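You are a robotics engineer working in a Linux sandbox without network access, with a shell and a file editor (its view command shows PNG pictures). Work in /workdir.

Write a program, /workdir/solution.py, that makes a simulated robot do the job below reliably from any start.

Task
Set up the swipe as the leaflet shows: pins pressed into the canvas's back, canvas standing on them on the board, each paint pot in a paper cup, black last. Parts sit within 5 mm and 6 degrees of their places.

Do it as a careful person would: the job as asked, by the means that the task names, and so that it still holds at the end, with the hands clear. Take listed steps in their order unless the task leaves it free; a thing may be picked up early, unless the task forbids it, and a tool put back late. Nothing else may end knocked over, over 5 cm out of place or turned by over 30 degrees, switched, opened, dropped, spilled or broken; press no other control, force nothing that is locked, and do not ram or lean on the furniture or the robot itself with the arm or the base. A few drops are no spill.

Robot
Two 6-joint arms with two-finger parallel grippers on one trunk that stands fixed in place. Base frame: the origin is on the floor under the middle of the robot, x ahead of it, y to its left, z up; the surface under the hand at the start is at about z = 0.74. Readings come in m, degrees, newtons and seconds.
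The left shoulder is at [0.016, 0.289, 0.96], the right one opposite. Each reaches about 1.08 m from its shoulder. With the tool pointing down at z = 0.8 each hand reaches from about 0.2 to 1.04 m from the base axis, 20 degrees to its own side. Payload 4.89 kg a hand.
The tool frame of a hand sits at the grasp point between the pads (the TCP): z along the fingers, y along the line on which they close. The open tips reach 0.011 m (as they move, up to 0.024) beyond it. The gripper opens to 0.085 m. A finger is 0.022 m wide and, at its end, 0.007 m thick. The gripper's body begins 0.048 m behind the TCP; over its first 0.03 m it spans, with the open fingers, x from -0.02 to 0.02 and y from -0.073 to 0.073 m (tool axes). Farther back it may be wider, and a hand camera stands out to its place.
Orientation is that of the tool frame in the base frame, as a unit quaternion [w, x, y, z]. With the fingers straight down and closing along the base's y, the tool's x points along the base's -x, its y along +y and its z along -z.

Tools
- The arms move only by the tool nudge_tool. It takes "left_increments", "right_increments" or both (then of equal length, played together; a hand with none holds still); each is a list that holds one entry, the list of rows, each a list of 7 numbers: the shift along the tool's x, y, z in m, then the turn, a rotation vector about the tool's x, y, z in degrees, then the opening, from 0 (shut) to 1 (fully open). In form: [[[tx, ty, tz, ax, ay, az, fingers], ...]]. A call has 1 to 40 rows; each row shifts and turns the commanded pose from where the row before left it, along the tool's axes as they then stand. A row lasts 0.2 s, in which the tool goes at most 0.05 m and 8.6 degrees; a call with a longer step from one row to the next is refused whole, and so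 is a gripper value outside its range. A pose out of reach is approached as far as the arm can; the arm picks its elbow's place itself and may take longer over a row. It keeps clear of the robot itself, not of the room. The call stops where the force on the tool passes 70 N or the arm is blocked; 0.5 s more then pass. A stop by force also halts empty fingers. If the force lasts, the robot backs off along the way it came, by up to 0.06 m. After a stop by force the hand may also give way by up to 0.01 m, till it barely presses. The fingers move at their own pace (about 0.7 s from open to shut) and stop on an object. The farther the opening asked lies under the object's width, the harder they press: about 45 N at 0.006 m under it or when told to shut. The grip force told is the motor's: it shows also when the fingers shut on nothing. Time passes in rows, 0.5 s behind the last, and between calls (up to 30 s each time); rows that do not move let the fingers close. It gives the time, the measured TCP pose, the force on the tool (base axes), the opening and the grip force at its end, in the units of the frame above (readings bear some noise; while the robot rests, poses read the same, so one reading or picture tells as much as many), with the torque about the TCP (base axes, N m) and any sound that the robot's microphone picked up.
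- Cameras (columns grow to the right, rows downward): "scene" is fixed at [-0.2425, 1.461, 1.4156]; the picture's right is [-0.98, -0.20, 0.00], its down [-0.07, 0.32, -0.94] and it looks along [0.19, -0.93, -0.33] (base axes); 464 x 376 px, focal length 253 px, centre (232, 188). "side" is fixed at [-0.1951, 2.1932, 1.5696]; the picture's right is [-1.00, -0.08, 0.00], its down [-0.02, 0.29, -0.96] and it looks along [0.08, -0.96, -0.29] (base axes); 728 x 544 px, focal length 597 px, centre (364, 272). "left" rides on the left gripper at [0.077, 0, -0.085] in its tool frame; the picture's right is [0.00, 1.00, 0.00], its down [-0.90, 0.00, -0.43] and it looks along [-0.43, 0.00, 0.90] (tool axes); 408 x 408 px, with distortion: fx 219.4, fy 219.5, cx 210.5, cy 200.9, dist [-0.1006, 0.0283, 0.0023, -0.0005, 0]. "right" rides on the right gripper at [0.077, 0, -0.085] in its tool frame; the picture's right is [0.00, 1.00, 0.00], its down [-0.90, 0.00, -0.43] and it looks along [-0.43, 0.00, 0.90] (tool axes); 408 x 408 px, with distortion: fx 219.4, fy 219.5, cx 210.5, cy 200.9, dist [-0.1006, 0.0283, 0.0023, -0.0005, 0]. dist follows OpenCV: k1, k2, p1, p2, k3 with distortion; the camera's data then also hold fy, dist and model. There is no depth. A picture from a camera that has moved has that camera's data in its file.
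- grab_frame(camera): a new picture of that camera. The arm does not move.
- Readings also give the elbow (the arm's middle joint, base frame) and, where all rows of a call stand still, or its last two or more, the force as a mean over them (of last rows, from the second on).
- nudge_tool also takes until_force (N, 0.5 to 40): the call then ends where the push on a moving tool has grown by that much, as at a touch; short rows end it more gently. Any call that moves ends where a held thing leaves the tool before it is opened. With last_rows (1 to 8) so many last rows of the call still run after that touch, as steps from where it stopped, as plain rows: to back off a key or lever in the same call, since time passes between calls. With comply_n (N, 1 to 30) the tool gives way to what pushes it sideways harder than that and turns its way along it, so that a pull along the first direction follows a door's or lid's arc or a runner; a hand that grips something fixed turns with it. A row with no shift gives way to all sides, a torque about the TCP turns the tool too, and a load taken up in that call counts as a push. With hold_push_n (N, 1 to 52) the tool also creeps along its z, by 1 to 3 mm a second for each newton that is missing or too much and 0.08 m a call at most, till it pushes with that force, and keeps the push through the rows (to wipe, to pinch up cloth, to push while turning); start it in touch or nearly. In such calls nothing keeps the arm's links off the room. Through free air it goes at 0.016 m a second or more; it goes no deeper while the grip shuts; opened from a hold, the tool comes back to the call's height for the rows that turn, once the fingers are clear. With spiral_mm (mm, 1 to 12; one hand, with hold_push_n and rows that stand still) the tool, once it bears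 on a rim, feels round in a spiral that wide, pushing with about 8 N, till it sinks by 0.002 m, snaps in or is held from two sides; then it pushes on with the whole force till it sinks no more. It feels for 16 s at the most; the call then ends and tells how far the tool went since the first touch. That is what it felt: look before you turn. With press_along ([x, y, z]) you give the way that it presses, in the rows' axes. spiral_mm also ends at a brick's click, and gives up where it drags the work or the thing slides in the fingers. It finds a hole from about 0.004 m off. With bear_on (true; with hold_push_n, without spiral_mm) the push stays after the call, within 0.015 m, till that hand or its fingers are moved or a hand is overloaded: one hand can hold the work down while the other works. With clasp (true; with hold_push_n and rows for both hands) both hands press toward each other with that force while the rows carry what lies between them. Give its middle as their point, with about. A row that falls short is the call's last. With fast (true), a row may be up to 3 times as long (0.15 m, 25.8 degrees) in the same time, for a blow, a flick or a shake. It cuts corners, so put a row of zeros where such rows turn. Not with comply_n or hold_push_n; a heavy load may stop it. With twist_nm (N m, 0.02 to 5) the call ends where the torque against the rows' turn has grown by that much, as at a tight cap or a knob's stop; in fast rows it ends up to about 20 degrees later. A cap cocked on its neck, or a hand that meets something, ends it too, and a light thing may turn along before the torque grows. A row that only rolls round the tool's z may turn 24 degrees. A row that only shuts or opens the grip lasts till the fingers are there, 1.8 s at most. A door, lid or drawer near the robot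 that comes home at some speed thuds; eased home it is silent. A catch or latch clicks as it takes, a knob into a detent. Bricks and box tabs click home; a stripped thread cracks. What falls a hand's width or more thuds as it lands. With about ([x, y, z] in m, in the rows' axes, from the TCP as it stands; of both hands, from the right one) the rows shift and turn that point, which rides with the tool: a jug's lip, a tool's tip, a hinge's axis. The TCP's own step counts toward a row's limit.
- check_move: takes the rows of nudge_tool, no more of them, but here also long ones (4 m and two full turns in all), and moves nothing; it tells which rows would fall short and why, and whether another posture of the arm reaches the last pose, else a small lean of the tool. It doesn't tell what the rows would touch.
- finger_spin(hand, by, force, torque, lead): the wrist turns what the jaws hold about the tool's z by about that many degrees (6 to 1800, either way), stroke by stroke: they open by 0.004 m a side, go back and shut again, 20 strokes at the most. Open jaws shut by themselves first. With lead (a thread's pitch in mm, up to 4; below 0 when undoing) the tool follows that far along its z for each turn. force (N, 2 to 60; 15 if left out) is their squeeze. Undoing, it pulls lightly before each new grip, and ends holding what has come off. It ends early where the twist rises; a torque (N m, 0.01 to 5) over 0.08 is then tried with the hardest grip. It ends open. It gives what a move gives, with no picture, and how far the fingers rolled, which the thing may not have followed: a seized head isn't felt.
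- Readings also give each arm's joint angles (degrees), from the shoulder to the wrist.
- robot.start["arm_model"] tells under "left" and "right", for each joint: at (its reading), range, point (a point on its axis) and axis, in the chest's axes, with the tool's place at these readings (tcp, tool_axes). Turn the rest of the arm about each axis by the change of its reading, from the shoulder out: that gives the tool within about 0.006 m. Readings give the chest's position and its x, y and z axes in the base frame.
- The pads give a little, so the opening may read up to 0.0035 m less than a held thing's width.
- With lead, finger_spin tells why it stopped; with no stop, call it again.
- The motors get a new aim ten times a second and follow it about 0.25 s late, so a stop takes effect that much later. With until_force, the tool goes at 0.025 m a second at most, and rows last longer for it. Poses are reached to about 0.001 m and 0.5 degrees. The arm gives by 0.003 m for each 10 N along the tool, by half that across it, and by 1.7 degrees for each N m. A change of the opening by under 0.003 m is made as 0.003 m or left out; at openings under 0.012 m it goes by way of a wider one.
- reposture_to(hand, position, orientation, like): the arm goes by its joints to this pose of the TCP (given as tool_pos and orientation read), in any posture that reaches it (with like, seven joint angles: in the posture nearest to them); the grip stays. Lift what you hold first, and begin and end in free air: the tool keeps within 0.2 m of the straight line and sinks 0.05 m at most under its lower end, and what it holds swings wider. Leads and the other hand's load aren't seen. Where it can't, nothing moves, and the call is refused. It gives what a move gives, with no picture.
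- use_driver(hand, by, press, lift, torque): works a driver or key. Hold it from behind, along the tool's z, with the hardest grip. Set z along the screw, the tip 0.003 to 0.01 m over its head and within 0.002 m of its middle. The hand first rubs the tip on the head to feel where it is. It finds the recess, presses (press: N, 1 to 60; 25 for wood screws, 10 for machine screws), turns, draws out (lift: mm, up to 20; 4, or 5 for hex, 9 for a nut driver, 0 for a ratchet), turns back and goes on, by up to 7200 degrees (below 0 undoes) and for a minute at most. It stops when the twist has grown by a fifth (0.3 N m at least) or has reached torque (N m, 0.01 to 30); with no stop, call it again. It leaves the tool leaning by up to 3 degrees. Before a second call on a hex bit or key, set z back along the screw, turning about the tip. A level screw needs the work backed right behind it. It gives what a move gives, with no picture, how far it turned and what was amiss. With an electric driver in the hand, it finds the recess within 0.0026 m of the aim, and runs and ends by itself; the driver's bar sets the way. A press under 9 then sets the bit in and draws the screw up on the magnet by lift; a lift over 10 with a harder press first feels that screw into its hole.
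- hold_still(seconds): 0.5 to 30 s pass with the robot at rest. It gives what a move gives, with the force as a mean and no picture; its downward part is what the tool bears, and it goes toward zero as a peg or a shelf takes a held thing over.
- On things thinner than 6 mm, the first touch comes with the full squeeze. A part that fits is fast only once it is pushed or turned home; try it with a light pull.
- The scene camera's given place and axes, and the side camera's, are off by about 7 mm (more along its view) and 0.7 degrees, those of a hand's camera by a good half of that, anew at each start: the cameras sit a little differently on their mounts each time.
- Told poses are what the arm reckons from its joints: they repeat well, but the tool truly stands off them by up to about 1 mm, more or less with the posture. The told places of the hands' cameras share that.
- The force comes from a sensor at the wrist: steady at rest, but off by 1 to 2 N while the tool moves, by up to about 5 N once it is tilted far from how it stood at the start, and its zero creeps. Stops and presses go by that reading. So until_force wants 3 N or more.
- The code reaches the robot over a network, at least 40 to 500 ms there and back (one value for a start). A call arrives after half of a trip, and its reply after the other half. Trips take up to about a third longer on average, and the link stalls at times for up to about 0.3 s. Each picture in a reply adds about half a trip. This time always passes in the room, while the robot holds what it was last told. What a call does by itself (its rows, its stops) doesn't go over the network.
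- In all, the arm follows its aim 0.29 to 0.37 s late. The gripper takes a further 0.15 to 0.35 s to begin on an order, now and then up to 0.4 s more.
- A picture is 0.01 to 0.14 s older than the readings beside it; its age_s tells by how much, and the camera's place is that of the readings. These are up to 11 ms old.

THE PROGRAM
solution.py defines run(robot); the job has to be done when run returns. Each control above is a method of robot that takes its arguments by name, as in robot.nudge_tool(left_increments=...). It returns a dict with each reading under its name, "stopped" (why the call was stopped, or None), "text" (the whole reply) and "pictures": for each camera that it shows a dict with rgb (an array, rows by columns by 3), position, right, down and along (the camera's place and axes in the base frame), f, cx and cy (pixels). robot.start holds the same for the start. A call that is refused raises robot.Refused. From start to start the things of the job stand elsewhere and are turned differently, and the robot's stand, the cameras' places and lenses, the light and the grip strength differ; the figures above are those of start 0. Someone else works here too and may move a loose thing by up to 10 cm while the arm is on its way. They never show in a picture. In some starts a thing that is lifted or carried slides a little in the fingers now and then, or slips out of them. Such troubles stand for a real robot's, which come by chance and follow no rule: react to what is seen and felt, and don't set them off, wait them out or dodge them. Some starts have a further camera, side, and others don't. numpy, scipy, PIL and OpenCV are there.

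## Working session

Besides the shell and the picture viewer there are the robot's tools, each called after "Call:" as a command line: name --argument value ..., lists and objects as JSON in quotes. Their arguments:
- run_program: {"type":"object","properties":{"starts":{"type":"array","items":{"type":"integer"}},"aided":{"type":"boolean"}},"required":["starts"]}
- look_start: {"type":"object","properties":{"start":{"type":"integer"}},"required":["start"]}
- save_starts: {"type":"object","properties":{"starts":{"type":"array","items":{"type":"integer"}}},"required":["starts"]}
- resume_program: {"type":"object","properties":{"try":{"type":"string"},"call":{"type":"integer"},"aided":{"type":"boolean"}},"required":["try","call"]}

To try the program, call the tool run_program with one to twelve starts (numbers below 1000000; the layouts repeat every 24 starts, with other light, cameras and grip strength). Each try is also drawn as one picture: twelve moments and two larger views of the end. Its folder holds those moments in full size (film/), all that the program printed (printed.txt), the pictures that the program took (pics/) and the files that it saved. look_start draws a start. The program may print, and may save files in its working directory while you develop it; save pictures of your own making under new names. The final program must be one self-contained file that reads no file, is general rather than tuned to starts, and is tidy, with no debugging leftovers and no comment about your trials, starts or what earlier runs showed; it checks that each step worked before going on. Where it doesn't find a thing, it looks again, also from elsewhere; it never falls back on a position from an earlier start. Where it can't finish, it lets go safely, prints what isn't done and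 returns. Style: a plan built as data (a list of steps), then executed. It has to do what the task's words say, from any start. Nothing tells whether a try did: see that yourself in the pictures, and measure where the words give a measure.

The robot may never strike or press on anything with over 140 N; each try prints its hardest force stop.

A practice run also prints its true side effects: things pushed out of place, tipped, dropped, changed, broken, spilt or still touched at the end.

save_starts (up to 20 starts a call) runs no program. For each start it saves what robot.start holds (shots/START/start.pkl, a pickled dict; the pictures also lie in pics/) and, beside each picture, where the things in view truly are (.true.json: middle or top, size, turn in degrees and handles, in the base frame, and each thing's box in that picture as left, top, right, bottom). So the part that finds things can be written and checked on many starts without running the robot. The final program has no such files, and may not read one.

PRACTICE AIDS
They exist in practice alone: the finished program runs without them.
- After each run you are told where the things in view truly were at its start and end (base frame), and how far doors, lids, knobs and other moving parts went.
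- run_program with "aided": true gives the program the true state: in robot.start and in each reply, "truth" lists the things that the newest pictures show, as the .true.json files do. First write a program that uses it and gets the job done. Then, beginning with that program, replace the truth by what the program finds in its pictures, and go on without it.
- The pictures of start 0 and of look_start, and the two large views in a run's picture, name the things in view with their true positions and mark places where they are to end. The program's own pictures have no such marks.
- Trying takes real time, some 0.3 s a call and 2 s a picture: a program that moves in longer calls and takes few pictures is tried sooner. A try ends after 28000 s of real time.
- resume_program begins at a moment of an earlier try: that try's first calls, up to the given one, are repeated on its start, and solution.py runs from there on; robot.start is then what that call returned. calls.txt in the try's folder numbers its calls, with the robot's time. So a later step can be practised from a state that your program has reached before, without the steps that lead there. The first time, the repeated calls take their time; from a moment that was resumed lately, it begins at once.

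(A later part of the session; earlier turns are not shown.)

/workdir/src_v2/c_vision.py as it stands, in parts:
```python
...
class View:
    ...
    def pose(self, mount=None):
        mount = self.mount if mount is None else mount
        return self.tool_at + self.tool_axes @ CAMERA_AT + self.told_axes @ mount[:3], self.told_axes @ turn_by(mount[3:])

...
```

Call:
run_program --starts '[8,10,13,14,20,11,12,15,16,19,17,18]' --aided true

```text
start 8: the program ran to its end; ended at 573 s after 189 calls; force stops 0; side effects: none; picture: runs/019_start8/film.png
truly, at the start (base frame, m): narrow canvas middle [0.767, 0.335, 0.751], turned 2.0 degrees; small paper cup middle [0.688, -0.197, 0.768], turned -5.0 degrees; green paint pot middle [0.964, -0.021, 0.778], turned -159.0 degrees; small paper cup middle [0.667, -0.288, 0.768], turned 2.0 degrees; magenta paint pot middle [0.952, -0.32, 0.778], turned -75.0 degrees; small paper cup middle [0.825, -0.352, 0.768], turned 24.0 degrees; teal paint pot middle [0.964, -0.197, 0.778], turned 34.0 degrees; small paper cup middle [0.818, -0.18, 0.768], turned -6.0 degrees; violet paint pot middle [0.817, -0.437, 0.778], turned -88.0 degrees; small paper cup middle [0.77, -0.265, 0.768], turned -25.0 degrees; black paint pot middle [0.86, -0.255, 0.778], turned 3.0 degrees; blue push pin middle [1.003, 0.389, 0.752], turned -26.0 degrees; blue push pin middle [0.728, 0.512, 0.752], turned -173.0 degrees; blue push pin middle [0.782, 0.411, 0.752], turned -60.0 degrees; blue push pin middle [0.926, 0.476, 0.752], turned -4.0 degrees; pin block middle [0.797, 0.45, 0.75], turned -90.0 degrees
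truly, at the end (base frame, m): narrow canvas middle [0.753, 0.06, 0.794], turned 90.0 degrees; small paper cup middle [0.688, -0.197, 0.768], turned -5.0 degrees; green paint pot middle [0.964, -0.021, 0.778], turned -159.0 degrees; small paper cup middle [0.667, -0.288, 0.768], turned 2.0 degrees; magenta paint pot middle [0.952, -0.32, 0.778], turned -75.0 degrees; small paper cup middle [0.825, -0.352, 0.768], turned 24.0 degrees; teal paint pot middle [0.964, -0.197, 0.778], turned 34.0 degrees; small paper cup middle [0.818, -0.18, 0.768], turned -6.0 degrees; violet paint pot middle [0.817, -0.437, 0.778], turned -88.0 degrees; small paper cup middle [0.77, -0.265, 0.768], turned -25.0 degrees; black paint pot middle [0.86, -0.255, 0.778], turned 3.0 degrees; blue push pin middle [0.716, -0.078, 0.774], turned 34.0 degrees; blue push pin middle [0.79, 0.199, 0.774], turned 74.0 degrees; blue push pin middle [0.79, -0.078, 0.774], turned -70.0 degrees; blue push pin middle [0.716, 0.199, 0.774], turned -95.0 degrees; pin block middle [0.797, 0.451, 0.75], turned -90.0 degrees
The swipe is set up.

start 10: the program ran to its end; ended at 418 s after 160 calls; force stops 0; side effects: none; picture: runs/019_start10/film.png
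truly, at the start (base frame, m): narrow canvas middle [0.882, 0.228, 0.751], turned -1.0 degrees; small paper cup middle [0.648, -0.271, 0.768], turned 1.0 degrees; green paint pot middle [0.979, -0.248, 0.778], turned -1.0 degrees; small paper cup middle [0.64, -0.374, 0.768], turned 1.0 degrees; magenta paint pot middle [0.966, -0.402, 0.778], turned -4.0 degrees; small paper cup middle [0.812, -0.452, 0.768], turned 19.0 degrees; teal paint pot middle [0.893, -0.26, 0.778], turned 2.0 degrees; small paper cup middle [0.771, -0.268, 0.768], turned 7.0 degrees; violet paint pot middle [0.842, -0.548, 0.778], turned -174.0 degrees; small paper cup middle [0.734, -0.361, 0.768], turned 59.0 degrees; black paint pot middle [0.866, -0.364, 0.778], turned 8.0 degrees; blue push pin middle [0.82, 0.472, 0.752], turned -42.0 degrees; blue push pin middle [0.676, 0.368, 0.752], turned 121.0 degrees; blue push pin middle [0.931, 0.298, 0.752], turned 118.0 degrees; blue push pin middle [1.048, 0.33, 0.752], turned 53.0 degrees; pin block middle [0.839, 0.35, 0.75], turned -82.0 degrees
truly, at the end (base frame, m): narrow canvas middle [0.884, 0.227, 0.751], turned -1.0 degrees; small paper cup middle [0.648, -0.271, 0.768], turned 1.0 degrees; green paint pot middle [0.979, -0.248, 0.778], turned -1.0 degrees; small paper cup middle [0.64, -0.374, 0.768], turned 1.0 degrees; magenta paint pot middle [0.966, -0.402, 0.778], turned -4.0 degrees; small paper cup middle [0.812, -0.452, 0.768], turned 19.0 degrees; teal paint pot middle [0.893, -0.26, 0.778], turned 2.0 degrees; small paper cup middle [0.771, -0.268, 0.768], turned 7.0 degrees; violet paint pot middle [0.842, -0.548, 0.778], turned -174.0 degrees; small paper cup middle [0.734, -0.361, 0.768], turned 59.0 degrees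; black paint pot middle [0.866, -0.364, 0.778], turned 8.0 degrees; blue push pin middle [1.023, 0.261, 0.771], turned 130.0 degrees; blue push pin middle [0.745, 0.192, 0.771], turned -112.0 degrees; blue push pin middle [0.902, 0.295, 0.752], turned 108.0 degrees; blue push pin middle [1.022, 0.187, 0.771], turned -156.0 degrees; pin block middle [0.839, 0.35, 0.75], turned -82.0 degrees
Not done:

start 13: the program ran to its end; ended at 445 s after 166 calls; force stops 0; side effects: none; picture: runs/019_start13/film.png
truly, at the start (base frame, m): narrow canvas middle [0.825, 0.108, 0.751], turned 2.0 degrees; small paper cup middle [0.726, -0.377, 0.768], turned 23.0 degrees; green paint pot middle [1.045, -0.383, 0.778], turned -14.0 degrees; small paper cup middle [0.71, -0.474, 0.768], turned -4.0 degrees; magenta paint pot middle [0.98, -0.578, 0.778], turned 65.0 degrees; small paper cup middle [0.787, -0.562, 0.768], turned 12.0 degrees; teal paint pot middle [0.93, -0.396, 0.778], turned 0.0 degrees; small paper cup middle [0.833, -0.37, 0.768], turned 2.0 degrees; violet paint pot middle [0.761, -0.649, 0.778], turned 5.0 degrees; small paper cup middle [0.823, -0.447, 0.768], turned 3.0 degrees; black paint pot middle [0.982, -0.476, 0.778], turned 93.0 degrees; blue push pin middle [0.72, 0.343, 0.752], turned 114.0 degrees; blue push pin middle [0.975, 0.341, 0.752], turned 138.0 degrees; blue push pin middle [1.0, 0.275, 0.752], turned 90.0 degrees; blue push pin middle [0.82, 0.208, 0.752], turned 77.0 degrees; pin block middle [0.847, 0.25, 0.75], turned -90.0 degrees
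truly, at the end (base frame, m): narrow canvas middle [0.826, 0.108, 0.751], turned 2.0 degrees; small paper cup middle [0.726, -0.377, 0.768], turned 23.0 degrees; green paint pot middle [1.045, -0.383, 0.778], turned -14.0 degrees; small paper cup middle [0.71, -0.474, 0.768], turned -4.0 degrees; magenta paint pot middle [0.98, -0.578, 0.778], turned 65.0 degrees; small paper cup middle [0.787, -0.562, 0.768], turned 12.0 degrees; teal paint pot middle [0.93, -0.396, 0.778], turned 0.0 degrees; small paper cup middle [0.833, -0.37, 0.768], turned 2.0 degrees; violet paint pot middle [0.761, -0.649, 0.778], turned 5.0 degrees; small paper cup middle [0.823, -0.447, 0.768], turned 3.0 degrees; black paint pot middle [0.982, -0.476, 0.778], turned 93.0 degrees; blue push pin middle [0.964, 0.149, 0.771], turned -138.0 degrees; blue push pin middle [0.966, 0.075, 0.771], turned 146.0 degrees; blue push pin middle [0.689, 0.066, 0.771], turned -99.0 degrees; blue push pin middle [0.845, 0.207, 0.752], turned -67.0 degrees; pin block middle [0.847, 0.25, 0.75], turned -90.0 degrees
Not done:

start 14: the program ran to its end; ended at 641 s after 272 calls; force stops 0; side effects: none; picture: runs/019_start14/film.png
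truly, at the start (base frame, m): narrow canvas middle [0.783, 0.32, 0.751], turned 2.0 degrees; small paper cup middle [0.684, -0.198, 0.768], turned -3.0 degrees; green paint pot middle [0.961, -0.177, 0.778], turned 14.0 degrees; small paper cup middle [0.646, -0.281, 0.768], turned 8.0 degrees; magenta paint pot middle [0.936, -0.321, 0.778], turned 25.0 degrees; small paper cup middle [0.658, -0.395, 0.768], turned 21.0 degrees; teal paint pot middle [0.979, -0.029, 0.778], turned -47.0 degrees; small paper cup middle [0.784, -0.166, 0.768], turned 10.0 degrees; violet paint pot middle [0.816, -0.38, 0.778], turned -72.0 degrees; small paper cup middle [0.758, -0.278, 0.768], turned 2.0 degrees; black paint pot middle [0.869, -0.2, 0.778], turned 14.0 degrees; blue push pin middle [0.631, 0.125, 0.752], turned 157.0 degrees; blue push pin middle [0.82, 0.405, 0.752], turned -141.0 degrees; blue push pin middle [0.883, 0.573, 0.752], turned 70.0 degrees; blue push pin middle [0.888, 0.458, 0.757], turned -37.0 degrees; pin block middle [0.785, 0.455, 0.75], turned -89.0 degrees
truly, at the end (base frame, m): narrow canvas middle [0.744, 0.319, 0.751], turned 1.0 degrees; small paper cup middle [0.684, -0.198, 0.768], turned -3.0 degrees; green paint pot middle [0.961, -0.177, 0.778], turned 14.0 degrees; small paper cup middle [0.646, -0.281, 0.768], turned 8.0 degrees; magenta paint pot middle [0.936, -0.321, 0.778], turned 25.0 degrees; small paper cup middle [0.658, -0.395, 0.768], turned 21.0 degrees; teal paint pot middle [0.979, -0.029, 0.778], turned -47.0 degrees; small paper cup middle [0.784, -0.166, 0.768], turned 10.0 degrees; violet paint pot middle [0.816, -0.38, 0.778], turned -72.0 degrees; small paper cup middle [0.758, -0.278, 0.768], turned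 2.0 degrees; black paint pot middle [0.869, -0.2, 0.778], turned 14.0 degrees; blue push pin middle [0.882, 0.358, 0.771], turned 37.0 degrees; blue push pin middle [0.76, 0.417, 0.752], turned -117.0 degrees; blue push pin middle [0.883, 0.285, 0.771], turned 150.0 degrees; blue push pin middle [0.888, 0.458, 0.757], turned -37.0 degrees; pin block middle [0.785, 0.455, 0.75], turned -89.0 degrees
Not done:

start 20: the program ran to its end; ended at 420 s after 163 calls; force stops 0; side effects: none; picture: runs/019_start20/film.png
truly, at the start (base frame, m): narrow canvas middle [0.843, 0.265, 0.751], turned 0.0 degrees; small paper cup middle [0.718, -0.22, 0.768], turned 13.0 degrees; green paint pot middle [1.008, -0.157, 0.778], turned 15.0 degrees; small paper cup middle [0.728, -0.323, 0.768], turned 27.0 degrees; magenta paint pot middle [0.928, -0.439, 0.778], turned 133.0 degrees; small paper cup middle [0.821, -0.422, 0.768], turned -17.0 degrees; teal paint pot middle [0.965, -0.246, 0.778], turned 7.0 degrees; small paper cup middle [0.845, -0.249, 0.768], turned -3.0 degrees; violet paint pot middle [0.738, -0.489, 0.778], turned -96.0 degrees; small paper cup middle [0.82, -0.334, 0.768], turned 16.0 degrees; black paint pot middle [0.958, -0.348, 0.778], turned 3.0 degrees; blue push pin middle [0.814, 0.361, 0.77], turned -76.0 degrees; blue push pin middle [0.755, 0.495, 0.752], turned -147.0 degrees; blue push pin middle [1.078, 0.267, 0.752], turned 85.0 degrees; blue push pin middle [1.074, 0.389, 0.752], turned 171.0 degrees; pin block middle [0.855, 0.387, 0.75], turned -90.0 degrees
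truly, at the end (base frame, m): narrow canvas middle [0.844, 0.265, 0.751], turned 0.0 degrees; small paper cup middle [0.718, -0.22, 0.768], turned 13.0 degrees; green paint pot middle [1.008, -0.157, 0.778], turned 15.0 degrees; small paper cup middle [0.728, -0.323, 0.768], turned 27.0 degrees; magenta paint pot middle [0.928, -0.439, 0.778], turned 133.0 degrees; small paper cup middle [0.821, -0.422, 0.768], turned -17.0 degrees; teal paint pot middle [0.965, -0.246, 0.778], turned 7.0 degrees; small paper cup middle [0.845, -0.249, 0.768], turned -3.0 degrees; violet paint pot middle [0.738, -0.489, 0.778], turned -96.0 degrees; small paper cup middle [0.82, -0.334, 0.768], turned 16.0 degrees; black paint pot middle [0.958, -0.348, 0.778], turned 3.0 degrees; blue push pin middle [0.814, 0.341, 0.752], turned 17.0 degrees; blue push pin middle [0.983, 0.229, 0.771], turned 161.0 degrees; blue push pin middle [0.982, 0.303, 0.771], turned -173.0 degrees; blue push pin middle [0.706, 0.227, 0.771], turned -87.0 degrees; pin block middle [0.855, 0.387, 0.75], turned -90.0 degrees
Not done:

start 11: the program ran to its end; ended at 460 s after 184 calls; force stops 0; side effects: none; picture: runs/019_start11/film.png
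truly, at the start (base frame, m): narrow canvas middle [0.861, 0.126, 0.751], turned 2.0 degrees; small paper cup middle [0.737, -0.379, 0.768], turned 10.0 degrees; green paint pot middle [1.015, -0.341, 0.778], turned -25.0 degrees; small paper cup middle [0.7, -0.457, 0.768], turned 13.0 degrees; magenta paint pot middle [1.026, -0.506, 0.778], turned -10.0 degrees; small paper cup middle [0.71, -0.551, 0.768], turned -17.0 degrees; teal paint pot middle [0.91, -0.388, 0.778], turned -11.0 degrees; small paper cup middle [0.821, -0.396, 0.768], turned -8.0 degrees; violet paint pot middle [0.931, -0.596, 0.778], turned 35.0 degrees; small paper cup middle [0.834, -0.484, 0.768], turned -4.0 degrees; black paint pot middle [0.935, -0.495, 0.778], turned -9.0 degrees; blue push pin middle [0.846, 0.343, 0.752], turned 136.0 degrees; blue push pin middle [0.7, 0.261, 0.752], turned 178.0 degrees; blue push pin middle [0.997, 0.284, 0.752], turned 167.0 degrees; blue push pin middle [0.933, 0.399, 0.752], turned 93.0 degrees; pin block middle [0.847, 0.25, 0.75], turned -90.0 degrees
truly, at the end (base frame, m): narrow canvas middle [0.861, 0.126, 0.751], turned 2.0 degrees; small paper cup middle [0.914, -0.072, 0.779], turned -90.0 degrees; green paint pot middle [0.913, -0.004, 0.795], turned 15.0 degrees; small paper cup middle [0.914, -0.14, 0.779], turned -86.0 degrees; magenta paint pot middle [0.914, -0.072, 0.795], turned 31.0 degrees; small paper cup middle [0.914, -0.004, 0.779], turned 52.0 degrees; teal paint pot middle [0.914, -0.14, 0.795], turned 38.0 degrees; small paper cup middle [0.915, -0.276, 0.779], turned 43.0 degrees; violet paint pot middle [0.915, -0.208, 0.795], turned 25.0 degrees; small paper cup middle [0.915, -0.208, 0.779], turned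 -25.0 degrees; black paint pot middle [0.915, -0.276, 0.795], turned -59.0 degrees; blue push pin middle [0.846, 0.343, 0.752], turned 136.0 degrees; blue push pin middle [0.7, 0.261, 0.752], turned 178.0 degrees; blue push pin middle [0.997, 0.284, 0.752], turned 167.0 degrees; blue push pin middle [0.933, 0.399, 0.752], turned 93.0 degrees
The swipe is set up.

start 12: the program ran to its end; ended at 473 s after 185 calls; force stops 0; side effects: none; picture: runs/019_start12/film.png
truly, at the start (base frame, m): narrow canvas middle [0.792, 0.22, 0.751], turned 0.0 degrees; small paper cup middle [0.648, -0.202, 0.768], turned 5.0 degrees; green paint pot middle [0.962, -0.145, 0.778], turned -95.0 degrees; small paper cup middle [0.663, -0.36, 0.768], turned 1.0 degrees; magenta paint pot middle [0.995, -0.309, 0.778], turned -98.0 degrees; small paper cup middle [0.794, -0.521, 0.768], turned -12.0 degrees; teal paint pot middle [0.866, -0.286, 0.778], turned 9.0 degrees; small paper cup middle [0.74, -0.279, 0.768], turned -8.0 degrees; violet paint pot middle [0.966, -0.465, 0.778], turned 133.0 degrees; small paper cup middle [0.777, -0.399, 0.768], turned -10.0 degrees; black paint pot middle [0.862, -0.417, 0.778], turned -3.0 degrees; blue push pin middle [0.657, 0.37, 0.752], turned 78.0 degrees; blue push pin middle [0.838, 0.429, 0.752], turned 43.0 degrees; blue push pin middle [1.04, 0.367, 0.752], turned 142.0 degrees; blue push pin middle [0.975, 0.016, 0.752], turned 124.0 degrees; pin block middle [0.797, 0.35, 0.75], turned -90.0 degrees
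truly, at the end (base frame, m): narrow canvas middle [0.792, 0.22, 0.751], turned 0.0 degrees; small paper cup middle [0.864, 0.096, 0.779], turned 65.0 degrees; green paint pot middle [0.864, 0.095, 0.795], turned -86.0 degrees; small paper cup middle [0.865, -0.04, 0.779], turned -104.0 degrees; magenta paint pot middle [0.865, 0.028, 0.795], turned -48.0 degrees; small paper cup middle [0.864, -0.108, 0.779], turned 49.0 degrees; teal paint pot middle [0.865, -0.04, 0.795], turned 59.0 degrees; small paper cup middle [0.864, -0.176, 0.779], turned -49.0 degrees; violet paint pot middle [0.864, -0.108, 0.795], turned -167.0 degrees; small paper cup middle [0.865, 0.028, 0.779], turned 71.0 degrees; black paint pot middle [0.864, -0.176, 0.795], turned 57.0 degrees; blue push pin middle [0.657, 0.37, 0.752], turned 78.0 degrees; blue push pin middle [0.838, 0.429, 0.752], turned 43.0 degrees; blue push pin middle [1.04, 0.367, 0.752], turned 142.0 degrees; blue push pin middle [0.975, 0.016, 0.752], turned 124.0 degrees
The swipe is set up.

start 15: the program ran to its end; ended at 480 s after 207 calls; force stops 0; side effects: none; picture: runs/019_start15/film.png
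truly, at the start (base frame, m): narrow canvas middle [0.846, 0.169, 0.751], turned -1.0 degrees; small paper cup middle [0.744, -0.337, 0.768], turned 5.0 degrees; green paint pot middle [1.023, -0.157, 0.778], turned -127.0 degrees; small paper cup middle [0.711, -0.426, 0.768], turned 15.0 degrees; magenta paint pot middle [1.065, -0.347, 0.778], turned -120.0 degrees; small paper cup middle [0.752, -0.544, 0.768], turned -27.0 degrees; teal paint pot middle [0.912, -0.324, 0.778], turned 0.0 degrees; small paper cup middle [0.833, -0.323, 0.768], turned 14.0 degrees; violet paint pot middle [0.849, -0.585, 0.778], turned -95.0 degrees; small paper cup middle [0.827, -0.433, 0.768], turned -16.0 degrees; black paint pot middle [0.952, -0.404, 0.778], turned 13.0 degrees; blue push pin middle [0.965, 0.288, 0.752], turned 109.0 degrees; blue push pin middle [0.688, 0.416, 0.752], turned 140.0 degrees; blue push pin middle [1.05, 0.038, 0.752], turned -7.0 degrees; blue push pin middle [1.02, -0.05, 0.752], turned -146.0 degrees; pouring board middle [0.846, -0.09, 0.757], turned -90.0 degrees
truly, at the end (base frame, m): narrow canvas middle [0.846, 0.169, 0.751], turned -1.0 degrees; small paper cup middle [0.915, -0.09, 0.779], turned -148.0 degrees; green paint pot middle [0.915, 0.045, 0.795], turned -117.0 degrees; small paper cup middle [0.915, -0.226, 0.779], turned -85.0 degrees; magenta paint pot middle [0.915, -0.022, 0.795], turned -80.0 degrees; small paper cup middle [0.916, -0.159, 0.779], turned 72.0 degrees; teal paint pot middle [0.915, -0.09, 0.795], turned 100.0 degrees; small paper cup middle [0.915, -0.022, 0.779], turned 64.0 degrees; violet paint pot middle [0.915, -0.159, 0.795], turned -24.0 degrees; small paper cup middle [0.915, 0.046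, 0.779], turned -4.0 degrees; black paint pot middle [0.915, -0.226, 0.796], turned 72.0 degrees; blue push pin middle [0.965, 0.288, 0.752], turned 109.0 degrees; blue push pin middle [1.05, 0.038, 0.752], turned -7.0 degrees; blue push pin middle [1.02, -0.05, 0.752], turned -146.0 degrees
The swipe is set up.

start 16: the program ran to its end; ended at 840 s after 331 calls; force stops 0; side effects: none; picture: runs/019_start16/film.png
truly, at the start (base frame, m): narrow canvas middle [0.836, 0.288, 0.751], turned 5.0 degrees; small paper cup middle [0.693, -0.246, 0.768], turned -4.0 degrees; green paint pot middle [1.066, -0.198, 0.778], turned 7.0 degrees; small paper cup middle [0.705, -0.324, 0.768], turned 9.0 degrees; magenta paint pot middle [1.037, -0.288, 0.778], turned 72.0 degrees; small paper cup middle [0.725, -0.451, 0.768], turned 15.0 degrees; teal paint pot middle [0.942, -0.216, 0.778], turned -7.0 degrees; small paper cup middle [0.844, -0.229, 0.768], turned 5.0 degrees; violet paint pot middle [0.844, -0.431, 0.778], turned 151.0 degrees; small paper cup middle [0.834, -0.304, 0.768], turned -9.0 degrees; black paint pot middle [0.932, -0.369, 0.778], turned 5.0 degrees; blue push pin middle [0.687, 0.045, 0.752], turned 165.0 degrees; blue push pin middle [0.716, 0.422, 0.752], turned 135.0 degrees; blue push pin middle [0.825, 0.482, 0.752], turned 81.0 degrees; blue push pin middle [0.972, 0.474, 0.752], turned -109.0 degrees; pin block middle [0.847, 0.4, 0.75], turned -90.0 degrees
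truly, at the end (base frame, m): narrow canvas middle [0.836, 0.288, 0.751], turned 5.0 degrees; small paper cup middle [0.914, 0.145, 0.78], turned 115.0 degrees; green paint pot middle [0.872, -0.267, 0.763], turned 43.0 degrees; small paper cup middle [0.914, -0.058, 0.78], turned -109.0 degrees; magenta paint pot middle [1.037, -0.288, 0.778], turned 72.0 degrees; small paper cup middle [0.915, -0.128, 0.78], turned 50.0 degrees; teal paint pot middle [0.942, -0.216, 0.778], turned -7.0 degrees; small paper cup middle [0.915, 0.01, 0.78], turned 68.0 degrees; violet paint pot middle [0.844, -0.431, 0.778], turned 151.0 degrees; small paper cup middle [0.915, 0.078, 0.78], turned 152.0 degrees; black paint pot middle [0.932, -0.369, 0.778], turned 5.0 degrees; blue push pin middle [0.687, 0.045, 0.752], turned 165.0 degrees; blue push pin middle [0.716, 0.422, 0.752], turned 135.0 degrees; blue push pin middle [0.825, 0.482, 0.752], turned 81.0 degrees; blue push pin middle [0.972, 0.474, 0.752], turned -109.0 degrees; pouring board middle [0.845, 0.01, 0.757], turned -90.0 degrees
Not done:

start 19: the program ran to its end; ended at 509 s after 211 calls; force stops 0; side effects: none; picture: runs/019_start19/film.png
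truly, at the start (base frame, m): narrow canvas middle [0.862, 0.259, 0.751], turned -1.0 degrees; small paper cup middle [0.71, -0.232, 0.768], turned -22.0 degrees; green paint pot middle [1.039, -0.165, 0.778], turned 26.0 degrees; small paper cup middle [0.738, -0.34, 0.768], turned 2.0 degrees; magenta paint pot middle [1.015, -0.275, 0.778], turned 83.0 degrees; small paper cup middle [0.807, -0.449, 0.768], turned -1.0 degrees; teal paint pot middle [0.901, -0.221, 0.778], turned 3.0 degrees; small paper cup middle [0.815, -0.232, 0.768], turned -20.0 degrees; violet paint pot middle [1.012, -0.413, 0.778], turned -87.0 degrees; small paper cup middle [0.826, -0.332, 0.768], turned -14.0 degrees; black paint pot middle [0.917, -0.359, 0.778], turned 25.0 degrees; blue push pin middle [0.706, 0.139, 0.752], turned 93.0 degrees; blue push pin middle [1.011, 0.422, 0.752], turned 77.0 degrees; blue push pin middle [0.926, 0.386, 0.77], turned -17.0 degrees
truly, at the end (base frame, m): narrow canvas middle [0.862, 0.259, 0.751], turned -1.0 degrees; small paper cup middle [0.914, 0.009, 0.779], turned -131.0 degrees; green paint pot middle [0.914, 0.145, 0.795], turned 155.0 degrees; small paper cup middle [0.916, 0.079, 0.779], turned -98.0 degrees; magenta paint pot middle [0.915, 0.079, 0.795], turned 103.0 degrees; small paper cup middle [0.914, 0.146, 0.779], turned 51.0 degrees; teal paint pot middle [0.915, 0.008, 0.795], turned 23.0 degrees; small paper cup middle [0.916, -0.126, 0.779], turned 20.0 degrees; violet paint pot middle [0.915, -0.059, 0.795], turned -27.0 degrees; small paper cup middle [0.915, -0.059, 0.779], turned 86.0 degrees; black paint pot middle [0.915, -0.127, 0.795], turned 85.0 degrees; blue push pin middle [0.706, 0.139, 0.752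], turned 93.0 degrees; blue push pin middle [1.011, 0.422, 0.752], turned 77.0 degrees
The swipe is set up.

start 17: the program ran to its end; ended at 379 s after 157 calls; force stops 0; side effects: none; picture: runs/019_start17/film.png
truly, at the start (base frame, m): narrow canvas middle [0.793, 0.322, 0.751], turned 7.0 degrees; small paper cup middle [0.643, -0.173, 0.768], turned -2.0 degrees; green paint pot middle [0.946, -0.189, 0.778], turned -152.0 degrees; small paper cup middle [0.666, -0.278, 0.768], turned -11.0 degrees; magenta paint pot middle [1.112, -0.276, 0.778], turned -163.0 degrees; small paper cup middle [0.705, -0.364, 0.768], turned -24.0 degrees; teal paint pot middle [0.849, -0.203, 0.778], turned 0.0 degrees; small paper cup middle [0.74, -0.179, 0.768], turned -18.0 degrees; violet paint pot middle [0.801, -0.376, 0.778], turned -160.0 degrees; small paper cup middle [0.747, -0.263, 0.768], turned -2.0 degrees; black paint pot middle [0.863, -0.284, 0.778], turned 0.0 degrees; blue push pin middle [0.97, 0.46, 0.752], turned 140.0 degrees; blue push pin middle [0.944, 0.193, 0.752], turned 107.0 degrees; blue push pin middle [0.903, 0.433, 0.752], turned 21.0 degrees; pin block middle [0.797, 0.45, 0.75], turned -90.0 degrees; pouring board middle [0.796, 0.06, 0.757], turned -90.0 degrees
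truly, at the end (base frame, m): narrow canvas middle [0.793, 0.322, 0.751], turned 7.0 degrees; small paper cup middle [0.664, -0.157, 0.768], turned -12.0 degrees; green paint pot middle [0.931, -0.016, 0.763], turned 143.0 degrees; small paper cup middle [0.664, -0.278, 0.768], turned -13.0 degrees; magenta paint pot middle [0.903, -0.23, 0.763], turned 18.0 degrees; small paper cup middle [0.726, -0.297, 0.768], turned -40.0 degrees; teal paint pot middle [0.813, -0.154, 0.778], turned 1.0 degrees; small paper cup middle [0.78, -0.06, 0.785], turned -14.0 degrees; violet paint pot middle [0.749, -0.232, 0.763], turned -130.0 degrees; small paper cup middle [0.773, -0.188, 0.768], turned 58.0 degrees; black paint pot middle [0.833, -0.28, 0.763], turned -24.0 degrees; blue push pin middle [0.97, 0.46, 0.752], turned 140.0 degrees; blue push pin middle [0.944, 0.193, 0.752], turned 107.0 degrees; blue push pin middle [0.903, 0.433, 0.752], turned 21.0 degrees; leaflet middle [1.104, 0.025, 0.873], turned -91.0 degrees; pouring board middle [0.795, 0.06, 0.757], turned -90.0 degrees
Not done:

start 18: the program ran to its end; ended at 382 s after 173 calls; force stops 0; side effects: none; picture: runs/019_start18/film.png
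truly, at the start (base frame, m): narrow canvas middle [0.872, 0.206, 0.751], turned -2.0 degrees; small paper cup middle [0.701, -0.299, 0.768], turned -19.0 degrees; green paint pot middle [1.0, -0.296, 0.778], turned 81.0 degrees; small paper cup middle [0.717, -0.379, 0.768], turned 2.0 degrees; magenta paint pot middle [1.126, -0.409, 0.778], turned -26.0 degrees; small paper cup middle [0.73, -0.503, 0.768], turned 1.0 degrees; teal paint pot middle [0.91, -0.274, 0.778], turned -3.0 degrees; small paper cup middle [0.786, -0.264, 0.768], turned 3.0 degrees; violet paint pot middle [0.847, -0.534, 0.778], turned -139.0 degrees; small paper cup middle [0.796, -0.384, 0.768], turned 9.0 degrees; black paint pot middle [0.905, -0.357, 0.778], turned -5.0 degrees; blue push pin middle [0.696, 0.397, 0.752], turned 157.0 degrees; blue push pin middle [0.919, 0.401, 0.752], turned 40.0 degrees; blue push pin middle [0.858, 0.304, 0.752], turned 42.0 degrees; blue push pin middle [1.068, 0.301, 0.752], turned 53.0 degrees
truly, at the end (base frame, m): narrow canvas middle [0.872, 0.206, 0.751], turned -2.0 degrees; small paper cup middle [0.701, -0.299, 0.768], turned -19.0 degrees; green paint pot middle [0.991, -0.185, 0.763], turned 88.0 degrees; small paper cup middle [0.816, -0.24, 0.772], turned -3.0 degrees; magenta paint pot middle [1.018, -0.109, 0.763], turned 174.0 degrees; small paper cup middle [0.757, -0.331, 0.763], turned 41.0 degrees; teal paint pot middle [0.914, -0.172, 0.79], turned 0.0 degrees; small paper cup middle [0.842, -0.16, 0.78], turned 77.0 degrees; violet paint pot middle [0.877, -0.381, 0.778], turned -119.0 degrees; small paper cup middle [0.857, -0.297, 0.763], turned 39.0 degrees; black paint pot middle [0.932, -0.334, 0.763], turned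 -39.0 degrees; blue push pin middle [0.696, 0.397, 0.752], turned 157.0 degrees; blue push pin middle [0.919, 0.401, 0.752], turned 40.0 degrees; blue push pin middle [1.068, 0.301, 0.752], turned 53.0 degrees; pouring board middle [0.845, -0.04, 0.757], turned -90.0 degrees; leaflet middle [1.193, -0.106, 0.873], turned -94.0 degrees
Not done:
```

```bash
cd /workdir; cat > sumlog.sh <<'E'
for s in "$@"; do echo "--- $s"; grep -E '^(>>|==)' runs/$s/log.txt | sed -E 's/ pressed into the canvas//; s/ in (the rack|its cup)//; s/ real.*//; s/== STEP //; s/the commanded pose.*//; s/Not done: (.{30}).*/Not done: \1/' | grep -v camera | awk '{ if ($1==">>") {sub(/^>> [^:]*: /,""); printf " [%s]", substr($0,1,75)} else printf "%s%s", (NR>1?" | ":""), $0} END {print ""}'; done
E
sh sumlog.sh 019_start{8,10,13,14,20,11,12,15,16,19} 2>/dev/null || true; bash sumlog.sh 019_start8 019_start10 >/dev/null; grep -h "pressed " runs/019_start*/log.txt | grep -v STEP | grep -v '>>' | cut -c1-120
```

```text
--- 019_start8
pin 1 #20 [the pin has slipped out] | pin 1 #36 | pin 2 #57 | pin 3 #87 | pin 4 #117 [the pin is no longer where it was] | pin 4 #123 [the pin is no longer where it was] | pin 4 #130 | canvas standing on the board #160 | hands clear #188 [>> The swipe is set up.]
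--- 019_start10
pin 1 #20 | pin 2 #39 | pin 3 #54 | pin 4 #71 [the fingers missed the pin] | pin 4 #82 [the fingers missed the pin] | pin 4 #93 [the fingers missed the pin] | pin 4 #105 [the fingers missed the pin] | pin 4 #116 [the fingers missed the pin] | pin 4 #127 [the fingers missed the pin] | pin 4 #138 [the fingers missed the pin] | pin 4 #149 [the fingers missed the pin] [pin 4; canvas standing on the ]
--- 019_start13
pin 1 #20 | pin 2 #41 | pin 3 #59 | pin 4 #87 [the fingers missed the pin] | pin 4 #98 [the fingers missed the pin] | pin 4 #109 [the fingers missed the pin] | pin 4 #119 [the fingers missed the pin] | pin 4 #130 [the fingers missed the pin] | pin 4 #141 [the fingers missed the pin] | pin 4 #152 [the pin is no longer where it was] | pin 4 #159 [the pin is no longer where it was] [pin 4; canvas standing on the ]
--- 019_start14
pin 1 #20 [the fingers missed the pin] | pin 1 #33 | pin 1 #63 [there is no room to put the pin down] | pin 1 #106 [the fingers missed the pin] | pin 1 #117 | pin 2 #132 [the fingers missed the pin] | pin 2 #142 [the pin is no longer where it was] | pin 2 #146 [the fingers missed the pin] | pin 2 #157 | pin 3 #186 [the fingers missed the pin] | pin 3 #197 [the fingers missed the pin] | pin 3 #208 [the fingers missed the pin] | pin 3 #218 [the fingers missed the pin] | pin 3 #228 [the fingers missed the pin] | pin 3 #239 [the fingers missed the pin] | pin 3 #249 [the fingers missed the pin] | pin 3 #259 [the fingers missed the pin] [pin 3; pin 4 pressed into the ]
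--- 019_start20
pin 1 #20 [the fingers met something on their way to the pin] | pin 1 #32 | pin 2 #47 | pin 3 #77 | pin 4 #131 [there is no way to take the pin] | pin 4 #135 [the pin is no longer where it was] | pin 4 #139 [there is no way to take the pin] | pin 4 #143 [there is no way to take the pin] | pin 4 #147 [there is no way to take the pin] | pin 4 #151 [there is no way to take the pin] | pin 4 #155 [there is no way to take the pin] | pin 4 #159 [there is no way to take the pin] [pin 4; canvas standing on the ]
--- 019_start11
cup 1 #20 | cup 2 #40 [the fingers met something on their way to the cup] | cup 2 #49 | cup 3 #64 | cup 4 #79 | cup 5 #94 | green pot #109 | magenta pot #124 | teal pot #139 | violet pot #154 | black pot #168 | hands clear #183 [>> The swipe is set up.]
--- 019_start12
cup 1 #20 | cup 2 #39 [the cup is no longer where it was] | cup 2 #46 | cup 3 #61 | cup 4 #77 | cup 5 #92 | green pot #107 | magenta pot #123 | teal pot #137 | violet pot #153 | black pot #169 | hands clear #184 [>> The swipe is set up.]
--- 019_start15
cup 1 #20 [the cup has slipped out] | cup 1 #34 [the cup has slipped out] | cup 1 #46 | cup 2 #62 [the cup has slipped out] | cup 2 #73 | cup 3 #89 | cup 4 #103 | cup 5 #118 | green pot #132 | magenta pot #147 | teal pot #162 | violet pot #177 | black pot #192 | hands clear #206 [>> The swipe is set up.]
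--- 019_start16
cup 1 #20 | cup 2 #37 | cup 3 #52 [the cup has slipped out] | cup 3 #63 [the cup is no longer where it was] | cup 3 #72 [the cup is no longer where it was] | cup 3 #78 | cup 4 #95 | cup 5 #111 [the cup has slipped out] | cup 5 #126 [the cup has slipped out] | cup 5 #145 | green pot #163 [the pot doesn't go into its place] [the pot has slipped out] | green pot #187 [no pot for it is found] | green pot #211 [no pot for it is found] | green pot #231 [no pot for it is found] | green pot #251 [no pot for it is found] | green pot #271 [no pot for it is found] | green pot #291 [no pot for it is found] | green pot #311 [no pot for it is found] [green pot; magenta pot in its ]
--- 019_start19
cup 1 #20 | cup 2 #40 | cup 3 #55 | cup 4 #70 | cup 5 #85 | green pot #100 [the pot doesn't go into its place] | green pot #128 | magenta pot #151 | teal pot #166 | violet pot #180 | black pot #195 | hands clear #210 [>> The swipe is set up.]
   pressed True [  1.1262  -1.1793 -22.5771] 97.1 stopped in row 3 (left hand): it sank and bears again, or is held from
   pressed True [  0.3782   0.1763 -24.35  ] 135.7 stopped in row 3 (left hand): it sank and bears again, or is held fro
   pressed True [  0.6625  -0.879  -21.105 ] 181.1 stopped in row 3 (right hand): it sank and bears again, or is held fr
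   pressed True [ -0.2724   0.8183 -13.9177] 107.8 stopped in row 3 (left hand): it sank and bears again, or is held fro
   pressed True [  0.6568   0.4753 -14.7832] 158.5 stopped in row 3 (right hand): it sank and bears again, or is held fr
   pressed True [  0.549   -0.7699 -14.7284] 234.1 stopped in row 3 (left hand): it sank and bears again, or is held fro
   pressed False [ 0.0179 -5.5307 -8.4092] 133.7 None
   pressed False [  1.4634  -3.2464 -18.7865] 157.0 stopped in row 3 (left hand): it sank and bears again, or is held fr
   pressed False [-2.333  -2.8775 -8.9238] 248.3 None
   pressed True [  0.4935  -0.2545 -21.1466] 329.9 stopped in row 3 (left hand): it sank and bears again, or is held fro
   pressed True [  0.4389   0.0926 -20.1365] 453.1 stopped in row 3 (left hand): it sank and bears again, or is held fro
   pressed True [ -0.6311   0.6288 -13.9432] 114.4 stopped in row 3 (left hand): it sank and bears again, or is held fro
   pressed True [ -0.8441  -1.0628 -14.2226] 197.9 stopped in row 3 (left hand): it sank and bears again, or is held fro
   pressed True [  0.5379  -1.0051 -14.4847] 326.6 stopped in row 3 (left hand): it sank and bears again, or is held fro
   pressed True [ -0.6451  -1.4733 -16.8925] 153.5 stopped in row 3 (left hand): it sank and bears again, or is held fro
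   pressed True [ -0.1861  -1.0224 -18.1009] 245.7 stopped in row 3 (left hand): it sank and bears again, or is held fro
   pressed True [ -0.1499  -0.5889 -17.3188] 346.2 stopped in row 3 (left hand): it sank and bears again, or is held fro
   pressed True [ -0.7759  -0.0196 -17.2186] 467.3 stopped in row 3 (left hand): it sank and bears again, or is held fro
```

```bash
cd /workdir; for s in 15 16 8; do echo "--- $s"; grep -B1 -A3 'held thing left' runs/019_start$s/log.txt | grep -vE '>>|look|^--' | sed -E 's/F\[[^]]*\]//; s/\(.* hand\): the held thing.*//' | cut -c1-150 | head -60; done; echo; grep -h TRUTH runs/019_start{11,12,15,16,19}/log.txt | cut -c9-120 | awk '{print}' | head -70
```

```text
--- 15
  . #30 83.7 r [ 0.8271 -0.4322  0.7992] e[-0.8 -0.1  0.1]  g0.0493 1.3 
  . #31 86.0 r [ 0.8435 -0.3434  0.8926] e[ -72.8 -390.5    1.4]  g0.0488 0.0 stopped in row 8 
   tight [-0.1989  0.348   0.1412] [-0.0887 -0.0112  0.0412] 0.62
   loose [-1.5544  0.0069 -0.2515] [ 0.0399 26.3331  0.0007] 0.65
  . #42 108.6 r [ 0.7449 -0.3363  0.7992] e[-0.2 -0.1  0.7]  g0.048 7.6 
  . #43 109.7 r [ 0.7442 -0.3362  0.8778] e[-172.2 -382.9  -13.4]  g0.0484 0.0 stopped in row 3 
   tight [0.0853 0.0996 0.3323] [ 0.0032  0.0088 -0.0015] 0.54
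   loose [ 3.5858 -0.2064  1.4558] [ 0.4696 27.7027 -0.2639] 0.56
  . #68 163.5 r [ 0.7426 -0.3369  0.7981] e[-1.2 -0.5  0.6]  g0.0704 0.1 
  . #69 165.5 r [ 0.7428 -0.3368  0.7982] e[-1.  -0.4  0.7]  g0.0495 2.2 stopped in row 1 
  . #70 166.8 r [ 0.7428 -0.3368  0.8923] e[-172.9 -316.2    2.1]  g0.0484 0.0 stopped in row 5 
   tight [ 0.1342 -0.2799  0.349 ] [0.0312 0.0377 0.0113] 0.53
   loose [-3.4475 -0.0246  7.0964] [ 0.5261 13.4027  0.1847] 0.64
  . #80 186.9 r [ 0.833  -0.3224  0.7982] e[-0.3  0.1 -0.1]  g0.0704 0.0 
  . #81 189.2 r [ 0.8333 -0.3223  0.7983] e[-0.   0.2 -0. ]  g0.0493 1.5 stopped in row 1 
  . #82 193.5 r [ 0.915  -0.0216  0.8898] e[-0.1 -0.2 -0.5]  g0.0488 0.6 
   tight [0.0642 0.5593 0.978 ] [-0.1201  0.0059  0.0434] 0.93
  . #94 218.4 r [ 0.7441 -0.3369  0.7982] e[ 0.5 -0.   0.2]  g0.0704 0.1 
  . #95 220.8 r [ 0.7444 -0.3367  0.7981] e[0.8 0.2 0.1]  g0.0493 1.0 stopped in row 1 
  . #96 228.5 r [ 0.9142 -0.0894  0.8906] e[-0.2  0.2  0.5]  g0.0488 1.2 
   tight [ 0.0303 -0.2084 -0.6152] [0.0497 0.0638 0.0132] 0.9
  . #123 288.1 r [ 0.7104 -0.4263  0.7973] e[ 0.2  0.4 -0.1]  g0.0704 0.1 
  . #124 290.4 r [ 0.7105 -0.4263  0.7974] e[ 0.3  0.4 -0. ]  g0.0493 1.3 stopped in row 1 
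  . #125 296.7 r [ 0.9157 -0.2252  0.8892] e[ 0.6 -0.1 -0.2]  g0.0488 0.4 
   tight [ 0.3311 -0.0796  0.4138] [0.0522 0.0627 0.0092] 0.88
--- 16
  . #59 162.8 r [ 0.8456 -0.2289  0.7989] e[-0.  -0.5  1.8]  g0.0491 2.0 
  . #60 164.8 r [ 0.8515 -0.2096  0.8952] e[ -63.7 -220.2    4.3]  g0.0484 0.1 stopped in row 6 
   tight [ 0.409  -0.4159  0.3763] [ 0.0857  0.0423 -0.031 ] 0.52
   loose [ 3.1068 -0.3333 10.3001] [  0.4835 -15.6183  -0.1993] 0.65
  . #101 251.1 r [ 0.7048 -0.3242  0.7988] e[ 0.9 -0.1  0.8]  g0.0491 1.4 
  . #102 252.4 r [ 0.7039 -0.3242  0.8913] e[-210.8 -266.4    0.5]  g0.0488 1.6 stopped in row 4 
   tight [ 0.9382 -0.5272  1.0181] [0.1167 0.1639 0.0315] 0.65
   loose [-0.1901 -0.2526  3.45  ] [0.7005 0.4124 0.1887] 0.84
  . #141 341.5 r [ 0.7834 -0.3523  0.7975] e[-0.1 -0.6 -0.8]  g0.0488 1.4 
  . #142 343.6 r [ 0.7906 -0.3396  0.8911] e[-125.  -214.     1.6]  g0.0488 0.1 stopped in row 6 
   tight [0.0531 0.1039 0.0805] [-0.0644  0.0081  0.0118] 0.47
   loose [0.6781 0.0388 3.0333] [-0.3344 23.6899  0.247 ] 0.74
  . #152 363.3 r [ 0.7809 -0.353   0.7972] e[-0.2 -0.2 -0.2]  g0.0704 0.2 
  . #153 365.8 r [ 0.7806 -0.3531  0.7964] e[-0.5 -0.3 -1. ]  g0.0425 10.3 stopped in row 1 
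  . #154 366.5 r [ 0.7805 -0.3531  0.7962] e[-0.1  0.  -0.2]  g0.0484 1.2 stopped in row 1 
  . #155 371.9 r [ 0.915  -0.1272  0.8891] e[0.3 0.1 0.9]  g0.0484 1.1 
   tight [ 0.6083 -0.2612  1.1313] [ 0.0454  0.0684 -0.0079] 0.73
--- 8
  . #31 91.5 l [0.7248 0.4938 0.7657] e[-0.3  0.5 -0.5]  g0.0196 25.5 
  . #32 94.1 l [0.7181 0.5012 0.8086] e[ 45.  -49.3  17.9]  g0.0115 0.0 stopped in row 9 
   TRUTH pin prior-true [ 12.8  -3.6 -43. ] tilt 95 95 gone [0.733, 0.529, 0.752]

 cup prior-true [ 0.  -1.3  0.7] tilt 0 0 seen-true [ 0.1 -0.6  1.5] 0
 cup prior-true [-0.6  0.9  0.4] tilt 0 0 seen-true [-0.8  1.6  2.4] 0
 cup prior-true [-0.4  0.7  0.6] tilt 0 0 seen-true [-0.9  1.3  2.5] 1
 cup prior-true [-0.7 -1.2  0.3] tilt 0 0 seen-true [-0.7 -0.5  1.2] 0
 cup prior-true [ 0.2 -0.4 -0.1] tilt 0 1 seen-true [0.2 0.2 1. ] 0
 pot prior-true [0.5 0.2 0.5] tilt 0 0 seen-true [-0.9  0.3  2.6] 1
 pot prior-true [-0.5  0.1  0.4] tilt 0 0 seen-true [-0.4  0.4  0.4] 0
 pot prior-true [ 0.5 -0.  -0.4] tilt 0 0 seen-true [ 0.3  0.7 -0.2] 1
 pot prior-true [-0.4  0.   0.5] tilt 0 0 seen-true [-0.5  0.   1.3] 0
 pot prior-true [-1.1 -0.9  0.8] tilt 0 0 seen-true [-2.  -0.2  2.9] 1
 cup prior-true [-0.2  0.9  0.7] tilt 0 1 seen-true [0.2 0.1 1.6] 0
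 cup prior-true [-0.  -0.2 -0.4] tilt 0 0 seen-true [ 0.4 -0.4 -0.4] 0
 cup prior-true [ 0.4 -0.4 -0.2] tilt 0 0 seen-true [ 0.5 -0.4  0.5] 0
 cup prior-true [0.3 0.4 0.7] tilt 0 0 seen-true [ 0.8 -0.1  1.6] 0
 cup prior-true [-0.   0.3 -0.2] tilt 0 1 seen-true [ 0.6 -0.1  0.7] 0
 pot prior-true [ 1.2 -0.3 -0.7] tilt 0 0 seen-true [-0.2  0.   0.9] 0
 pot prior-true [0.3 0.2 0.6] tilt 0 0 seen-true [0.2 0.3 0.8] 0
 pot prior-true [ 0.5 -0.   0.4] tilt 0 0 seen-true [0.7 0.1 0.7] 0
 pot prior-true [-0.1  0.2  0.1] tilt 0 0 seen-true [-0.3  0.2  0.6] 0
 pot prior-true [ 0.3 -0.1  0.8] tilt 0 1 seen-true [0.2 0.  0.6] 0
 cup prior-true [-50.1 -20.  -79.1] tilt 0 0 seen-true [-50.3 -19.6 -79. ] 0
 cup prior-true [-32.5  -0.6 -71. ] tilt 0 0 seen-true [-32.4  -0.5 -70.7] 0
 cup prior-true [-0.   0.4  0.7] tilt 0 0 seen-true [-0.  -0.1  0.4] 0
 cup prior-true [ 31.7  -0.2 -88.1] tilt 0 0 seen-true [ 31.8  -0.5 -87.7] 0
 cup prior-true [-0.1 -0.   0. ] tilt 0 0 seen-true [-0.   0.6  1. ] 0
 cup prior-true [-0.1  0.9 -0. ] tilt 0 0 seen-true [-0.   0.7 -0.6] 0
 cup prior-true [-0.6 -0.2  0.1] tilt 0 0 seen-true [-0.4  0.2  1.3] 0
 cup prior-true [-0.3 -0.4 -0.3] tilt 0 0 seen-true [ 0.1 -0.5  0.1] 0
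 pot prior-true [-0.1  0.1  0.4] tilt 0 0 seen-true [-0.2  0.5  1.2] 0
 pot prior-true [0.3 0.4 0.4] tilt 0 0 seen-true [0.1 0.5 0.4] 0
 pot prior-true [-0.2 -0.5  0.6] tilt 0 0 seen-true [-0.4  0.1  0.6] 0
 pot prior-true [-0.3 -0.   0.5] tilt 0 0 seen-true [-0.6  0.3  1.3] 0
 pot prior-true [ 0.4 -0.6  0.7] tilt 0 0 seen-true [-0.  -0.1  0.8] 0
 cup prior-true [-0.7  0.7  1. ] tilt 0 0 seen-true [-0.3  0.4  1.7] 0
 cup prior-true [ 0.6 -1.  -0.6] tilt 0 1 seen-true [ 0.3 -0.8 -1.1] 0
 cup prior-true [-44.   17.  -85.9] tilt 0 0 seen-true [-43.6  16.5 -85.5] 0
 cup prior-true [-0.3  0.4  0.6] tilt 0 1 seen-true [ 0.2 -0.4  1.6] 0
 cup prior-true [ 0.7  0.8 -4. ] tilt 0 1 seen-true [ 0.7  0.2 -0.5] 1
 cup prior-true [ 1.  -0.1 -0.2] tilt 1 1 seen-true [1.2 0.1 0.4] 1
 cup prior-true [ 27.9  30.9 -90.6] tilt 0 0 seen-true [ 17.2  30.7 -84.8] 14
 cup prior-true [-55.1  33.5 -83.6] tilt 14 0 seen-true [-65.   33.4 -91.6] 39
 cup prior-true [  16.9   12.1 -102.8] tilt 0 0 seen-true [  17.1   12.2 -102.5] 0
 cup prior-true [-23.6  14.8 -90.2] tilt 0 0 seen-true [-12.4  15.  -91.5] 24
 cup prior-true [-0.8  0.7 -0.3] tilt 0 0 seen-true [-0.1  0.3  1.6] 1
 pot prior-true [-1.  -0.3 -0.6] tilt 0 0 seen-true [-1.  -0.2 -0.4] 0
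 pot prior-true [-1.5 -0.8 -0.6] tilt 0 0 seen-true [-1.6 -0.6 -0.7] 0
 pot prior-true [-1.1 -0.3 -1.7] tilt 0 0 seen-true [-1.2 -0.2 -1.4] 0
 pot prior-true [-1.3  0.2  0.1] tilt 55 54 seen-true [-0.8  0.2  1.1] 55
 pot prior-true [ 93.5 -20.5 -65.6] tilt 2 80 gone [0.872, -0.267, 0.763]
 cup prior-true [ 0.1  0.2 -0.2] tilt 0 1 seen-true [-0.3  1.   0.6] 0
 cup prior-true [ 1.  -1.1 -0.1] tilt 0 0 seen-true [-2.3 -0.7  2.8] 4
 cup prior-true [ 1.  -0.5  0.8] tilt 0 0 seen-true [ 1.2 -0.4  1.7] 0
 cup prior-true [-0.4 -0.3  0.7] tilt 0 1 seen-true [-0.8  0.9  1.8] 2
 cup prior-true [-1.2  0.6  0. ] tilt 0 1 seen-true [-1.2  1.2 -0.3] 0
 pot prior-true [ 0.6 -0.7  1.5] tilt 0 0 seen-true [ 0.8 -0.5  1.4] 0
 pot prior-true [ 0.2 -0.3  0.6] tilt 0 0 seen-true [ 0.4 -0.3  0.6] 0
 pot prior-true [ 0.5 -0.9  0.7] tilt 0 0 seen-true [ 0.4 -0.9  0.7] 0
 pot prior-true [-0.2  1.   0.6] tilt 49 49 seen-true [-0.4  1.3  0.7] 49
 pot prior-true [0.3 0.9 0.6] tilt 0 1 seen-true [0.1 0.7 0.9] 0
 pot prior-true [-0.5  1.1  1. ] tilt 0 0 seen-true [-1.2  1.4  9.2] 3
 pot prior-true [-1.3  1.3  8.4] tilt 0 4 seen-true [-1.4  1.3  7.5] 0
 pot prior-true [-1.3  0.8  8. ] tilt 0 4 seen-true [-1.3  1.1  7.7] 1
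 pot prior-true [ 0.7 -1.   0.7] tilt 0 0 seen-true [ 0.7 -0.7  0.4] 0
 pot prior-true [-0.9  0.3  0.7] tilt 0 0 seen-true [-1.4  1.   1.4] 1
 pot prior-true [-0.2  1.4  0.6] tilt 0 0 seen-true [-0.6  1.6  1.4] 1
 pot prior-true [-1.   0.9  0.8] tilt 0 0 seen-true [-1.2  1.   0.5] 0
```

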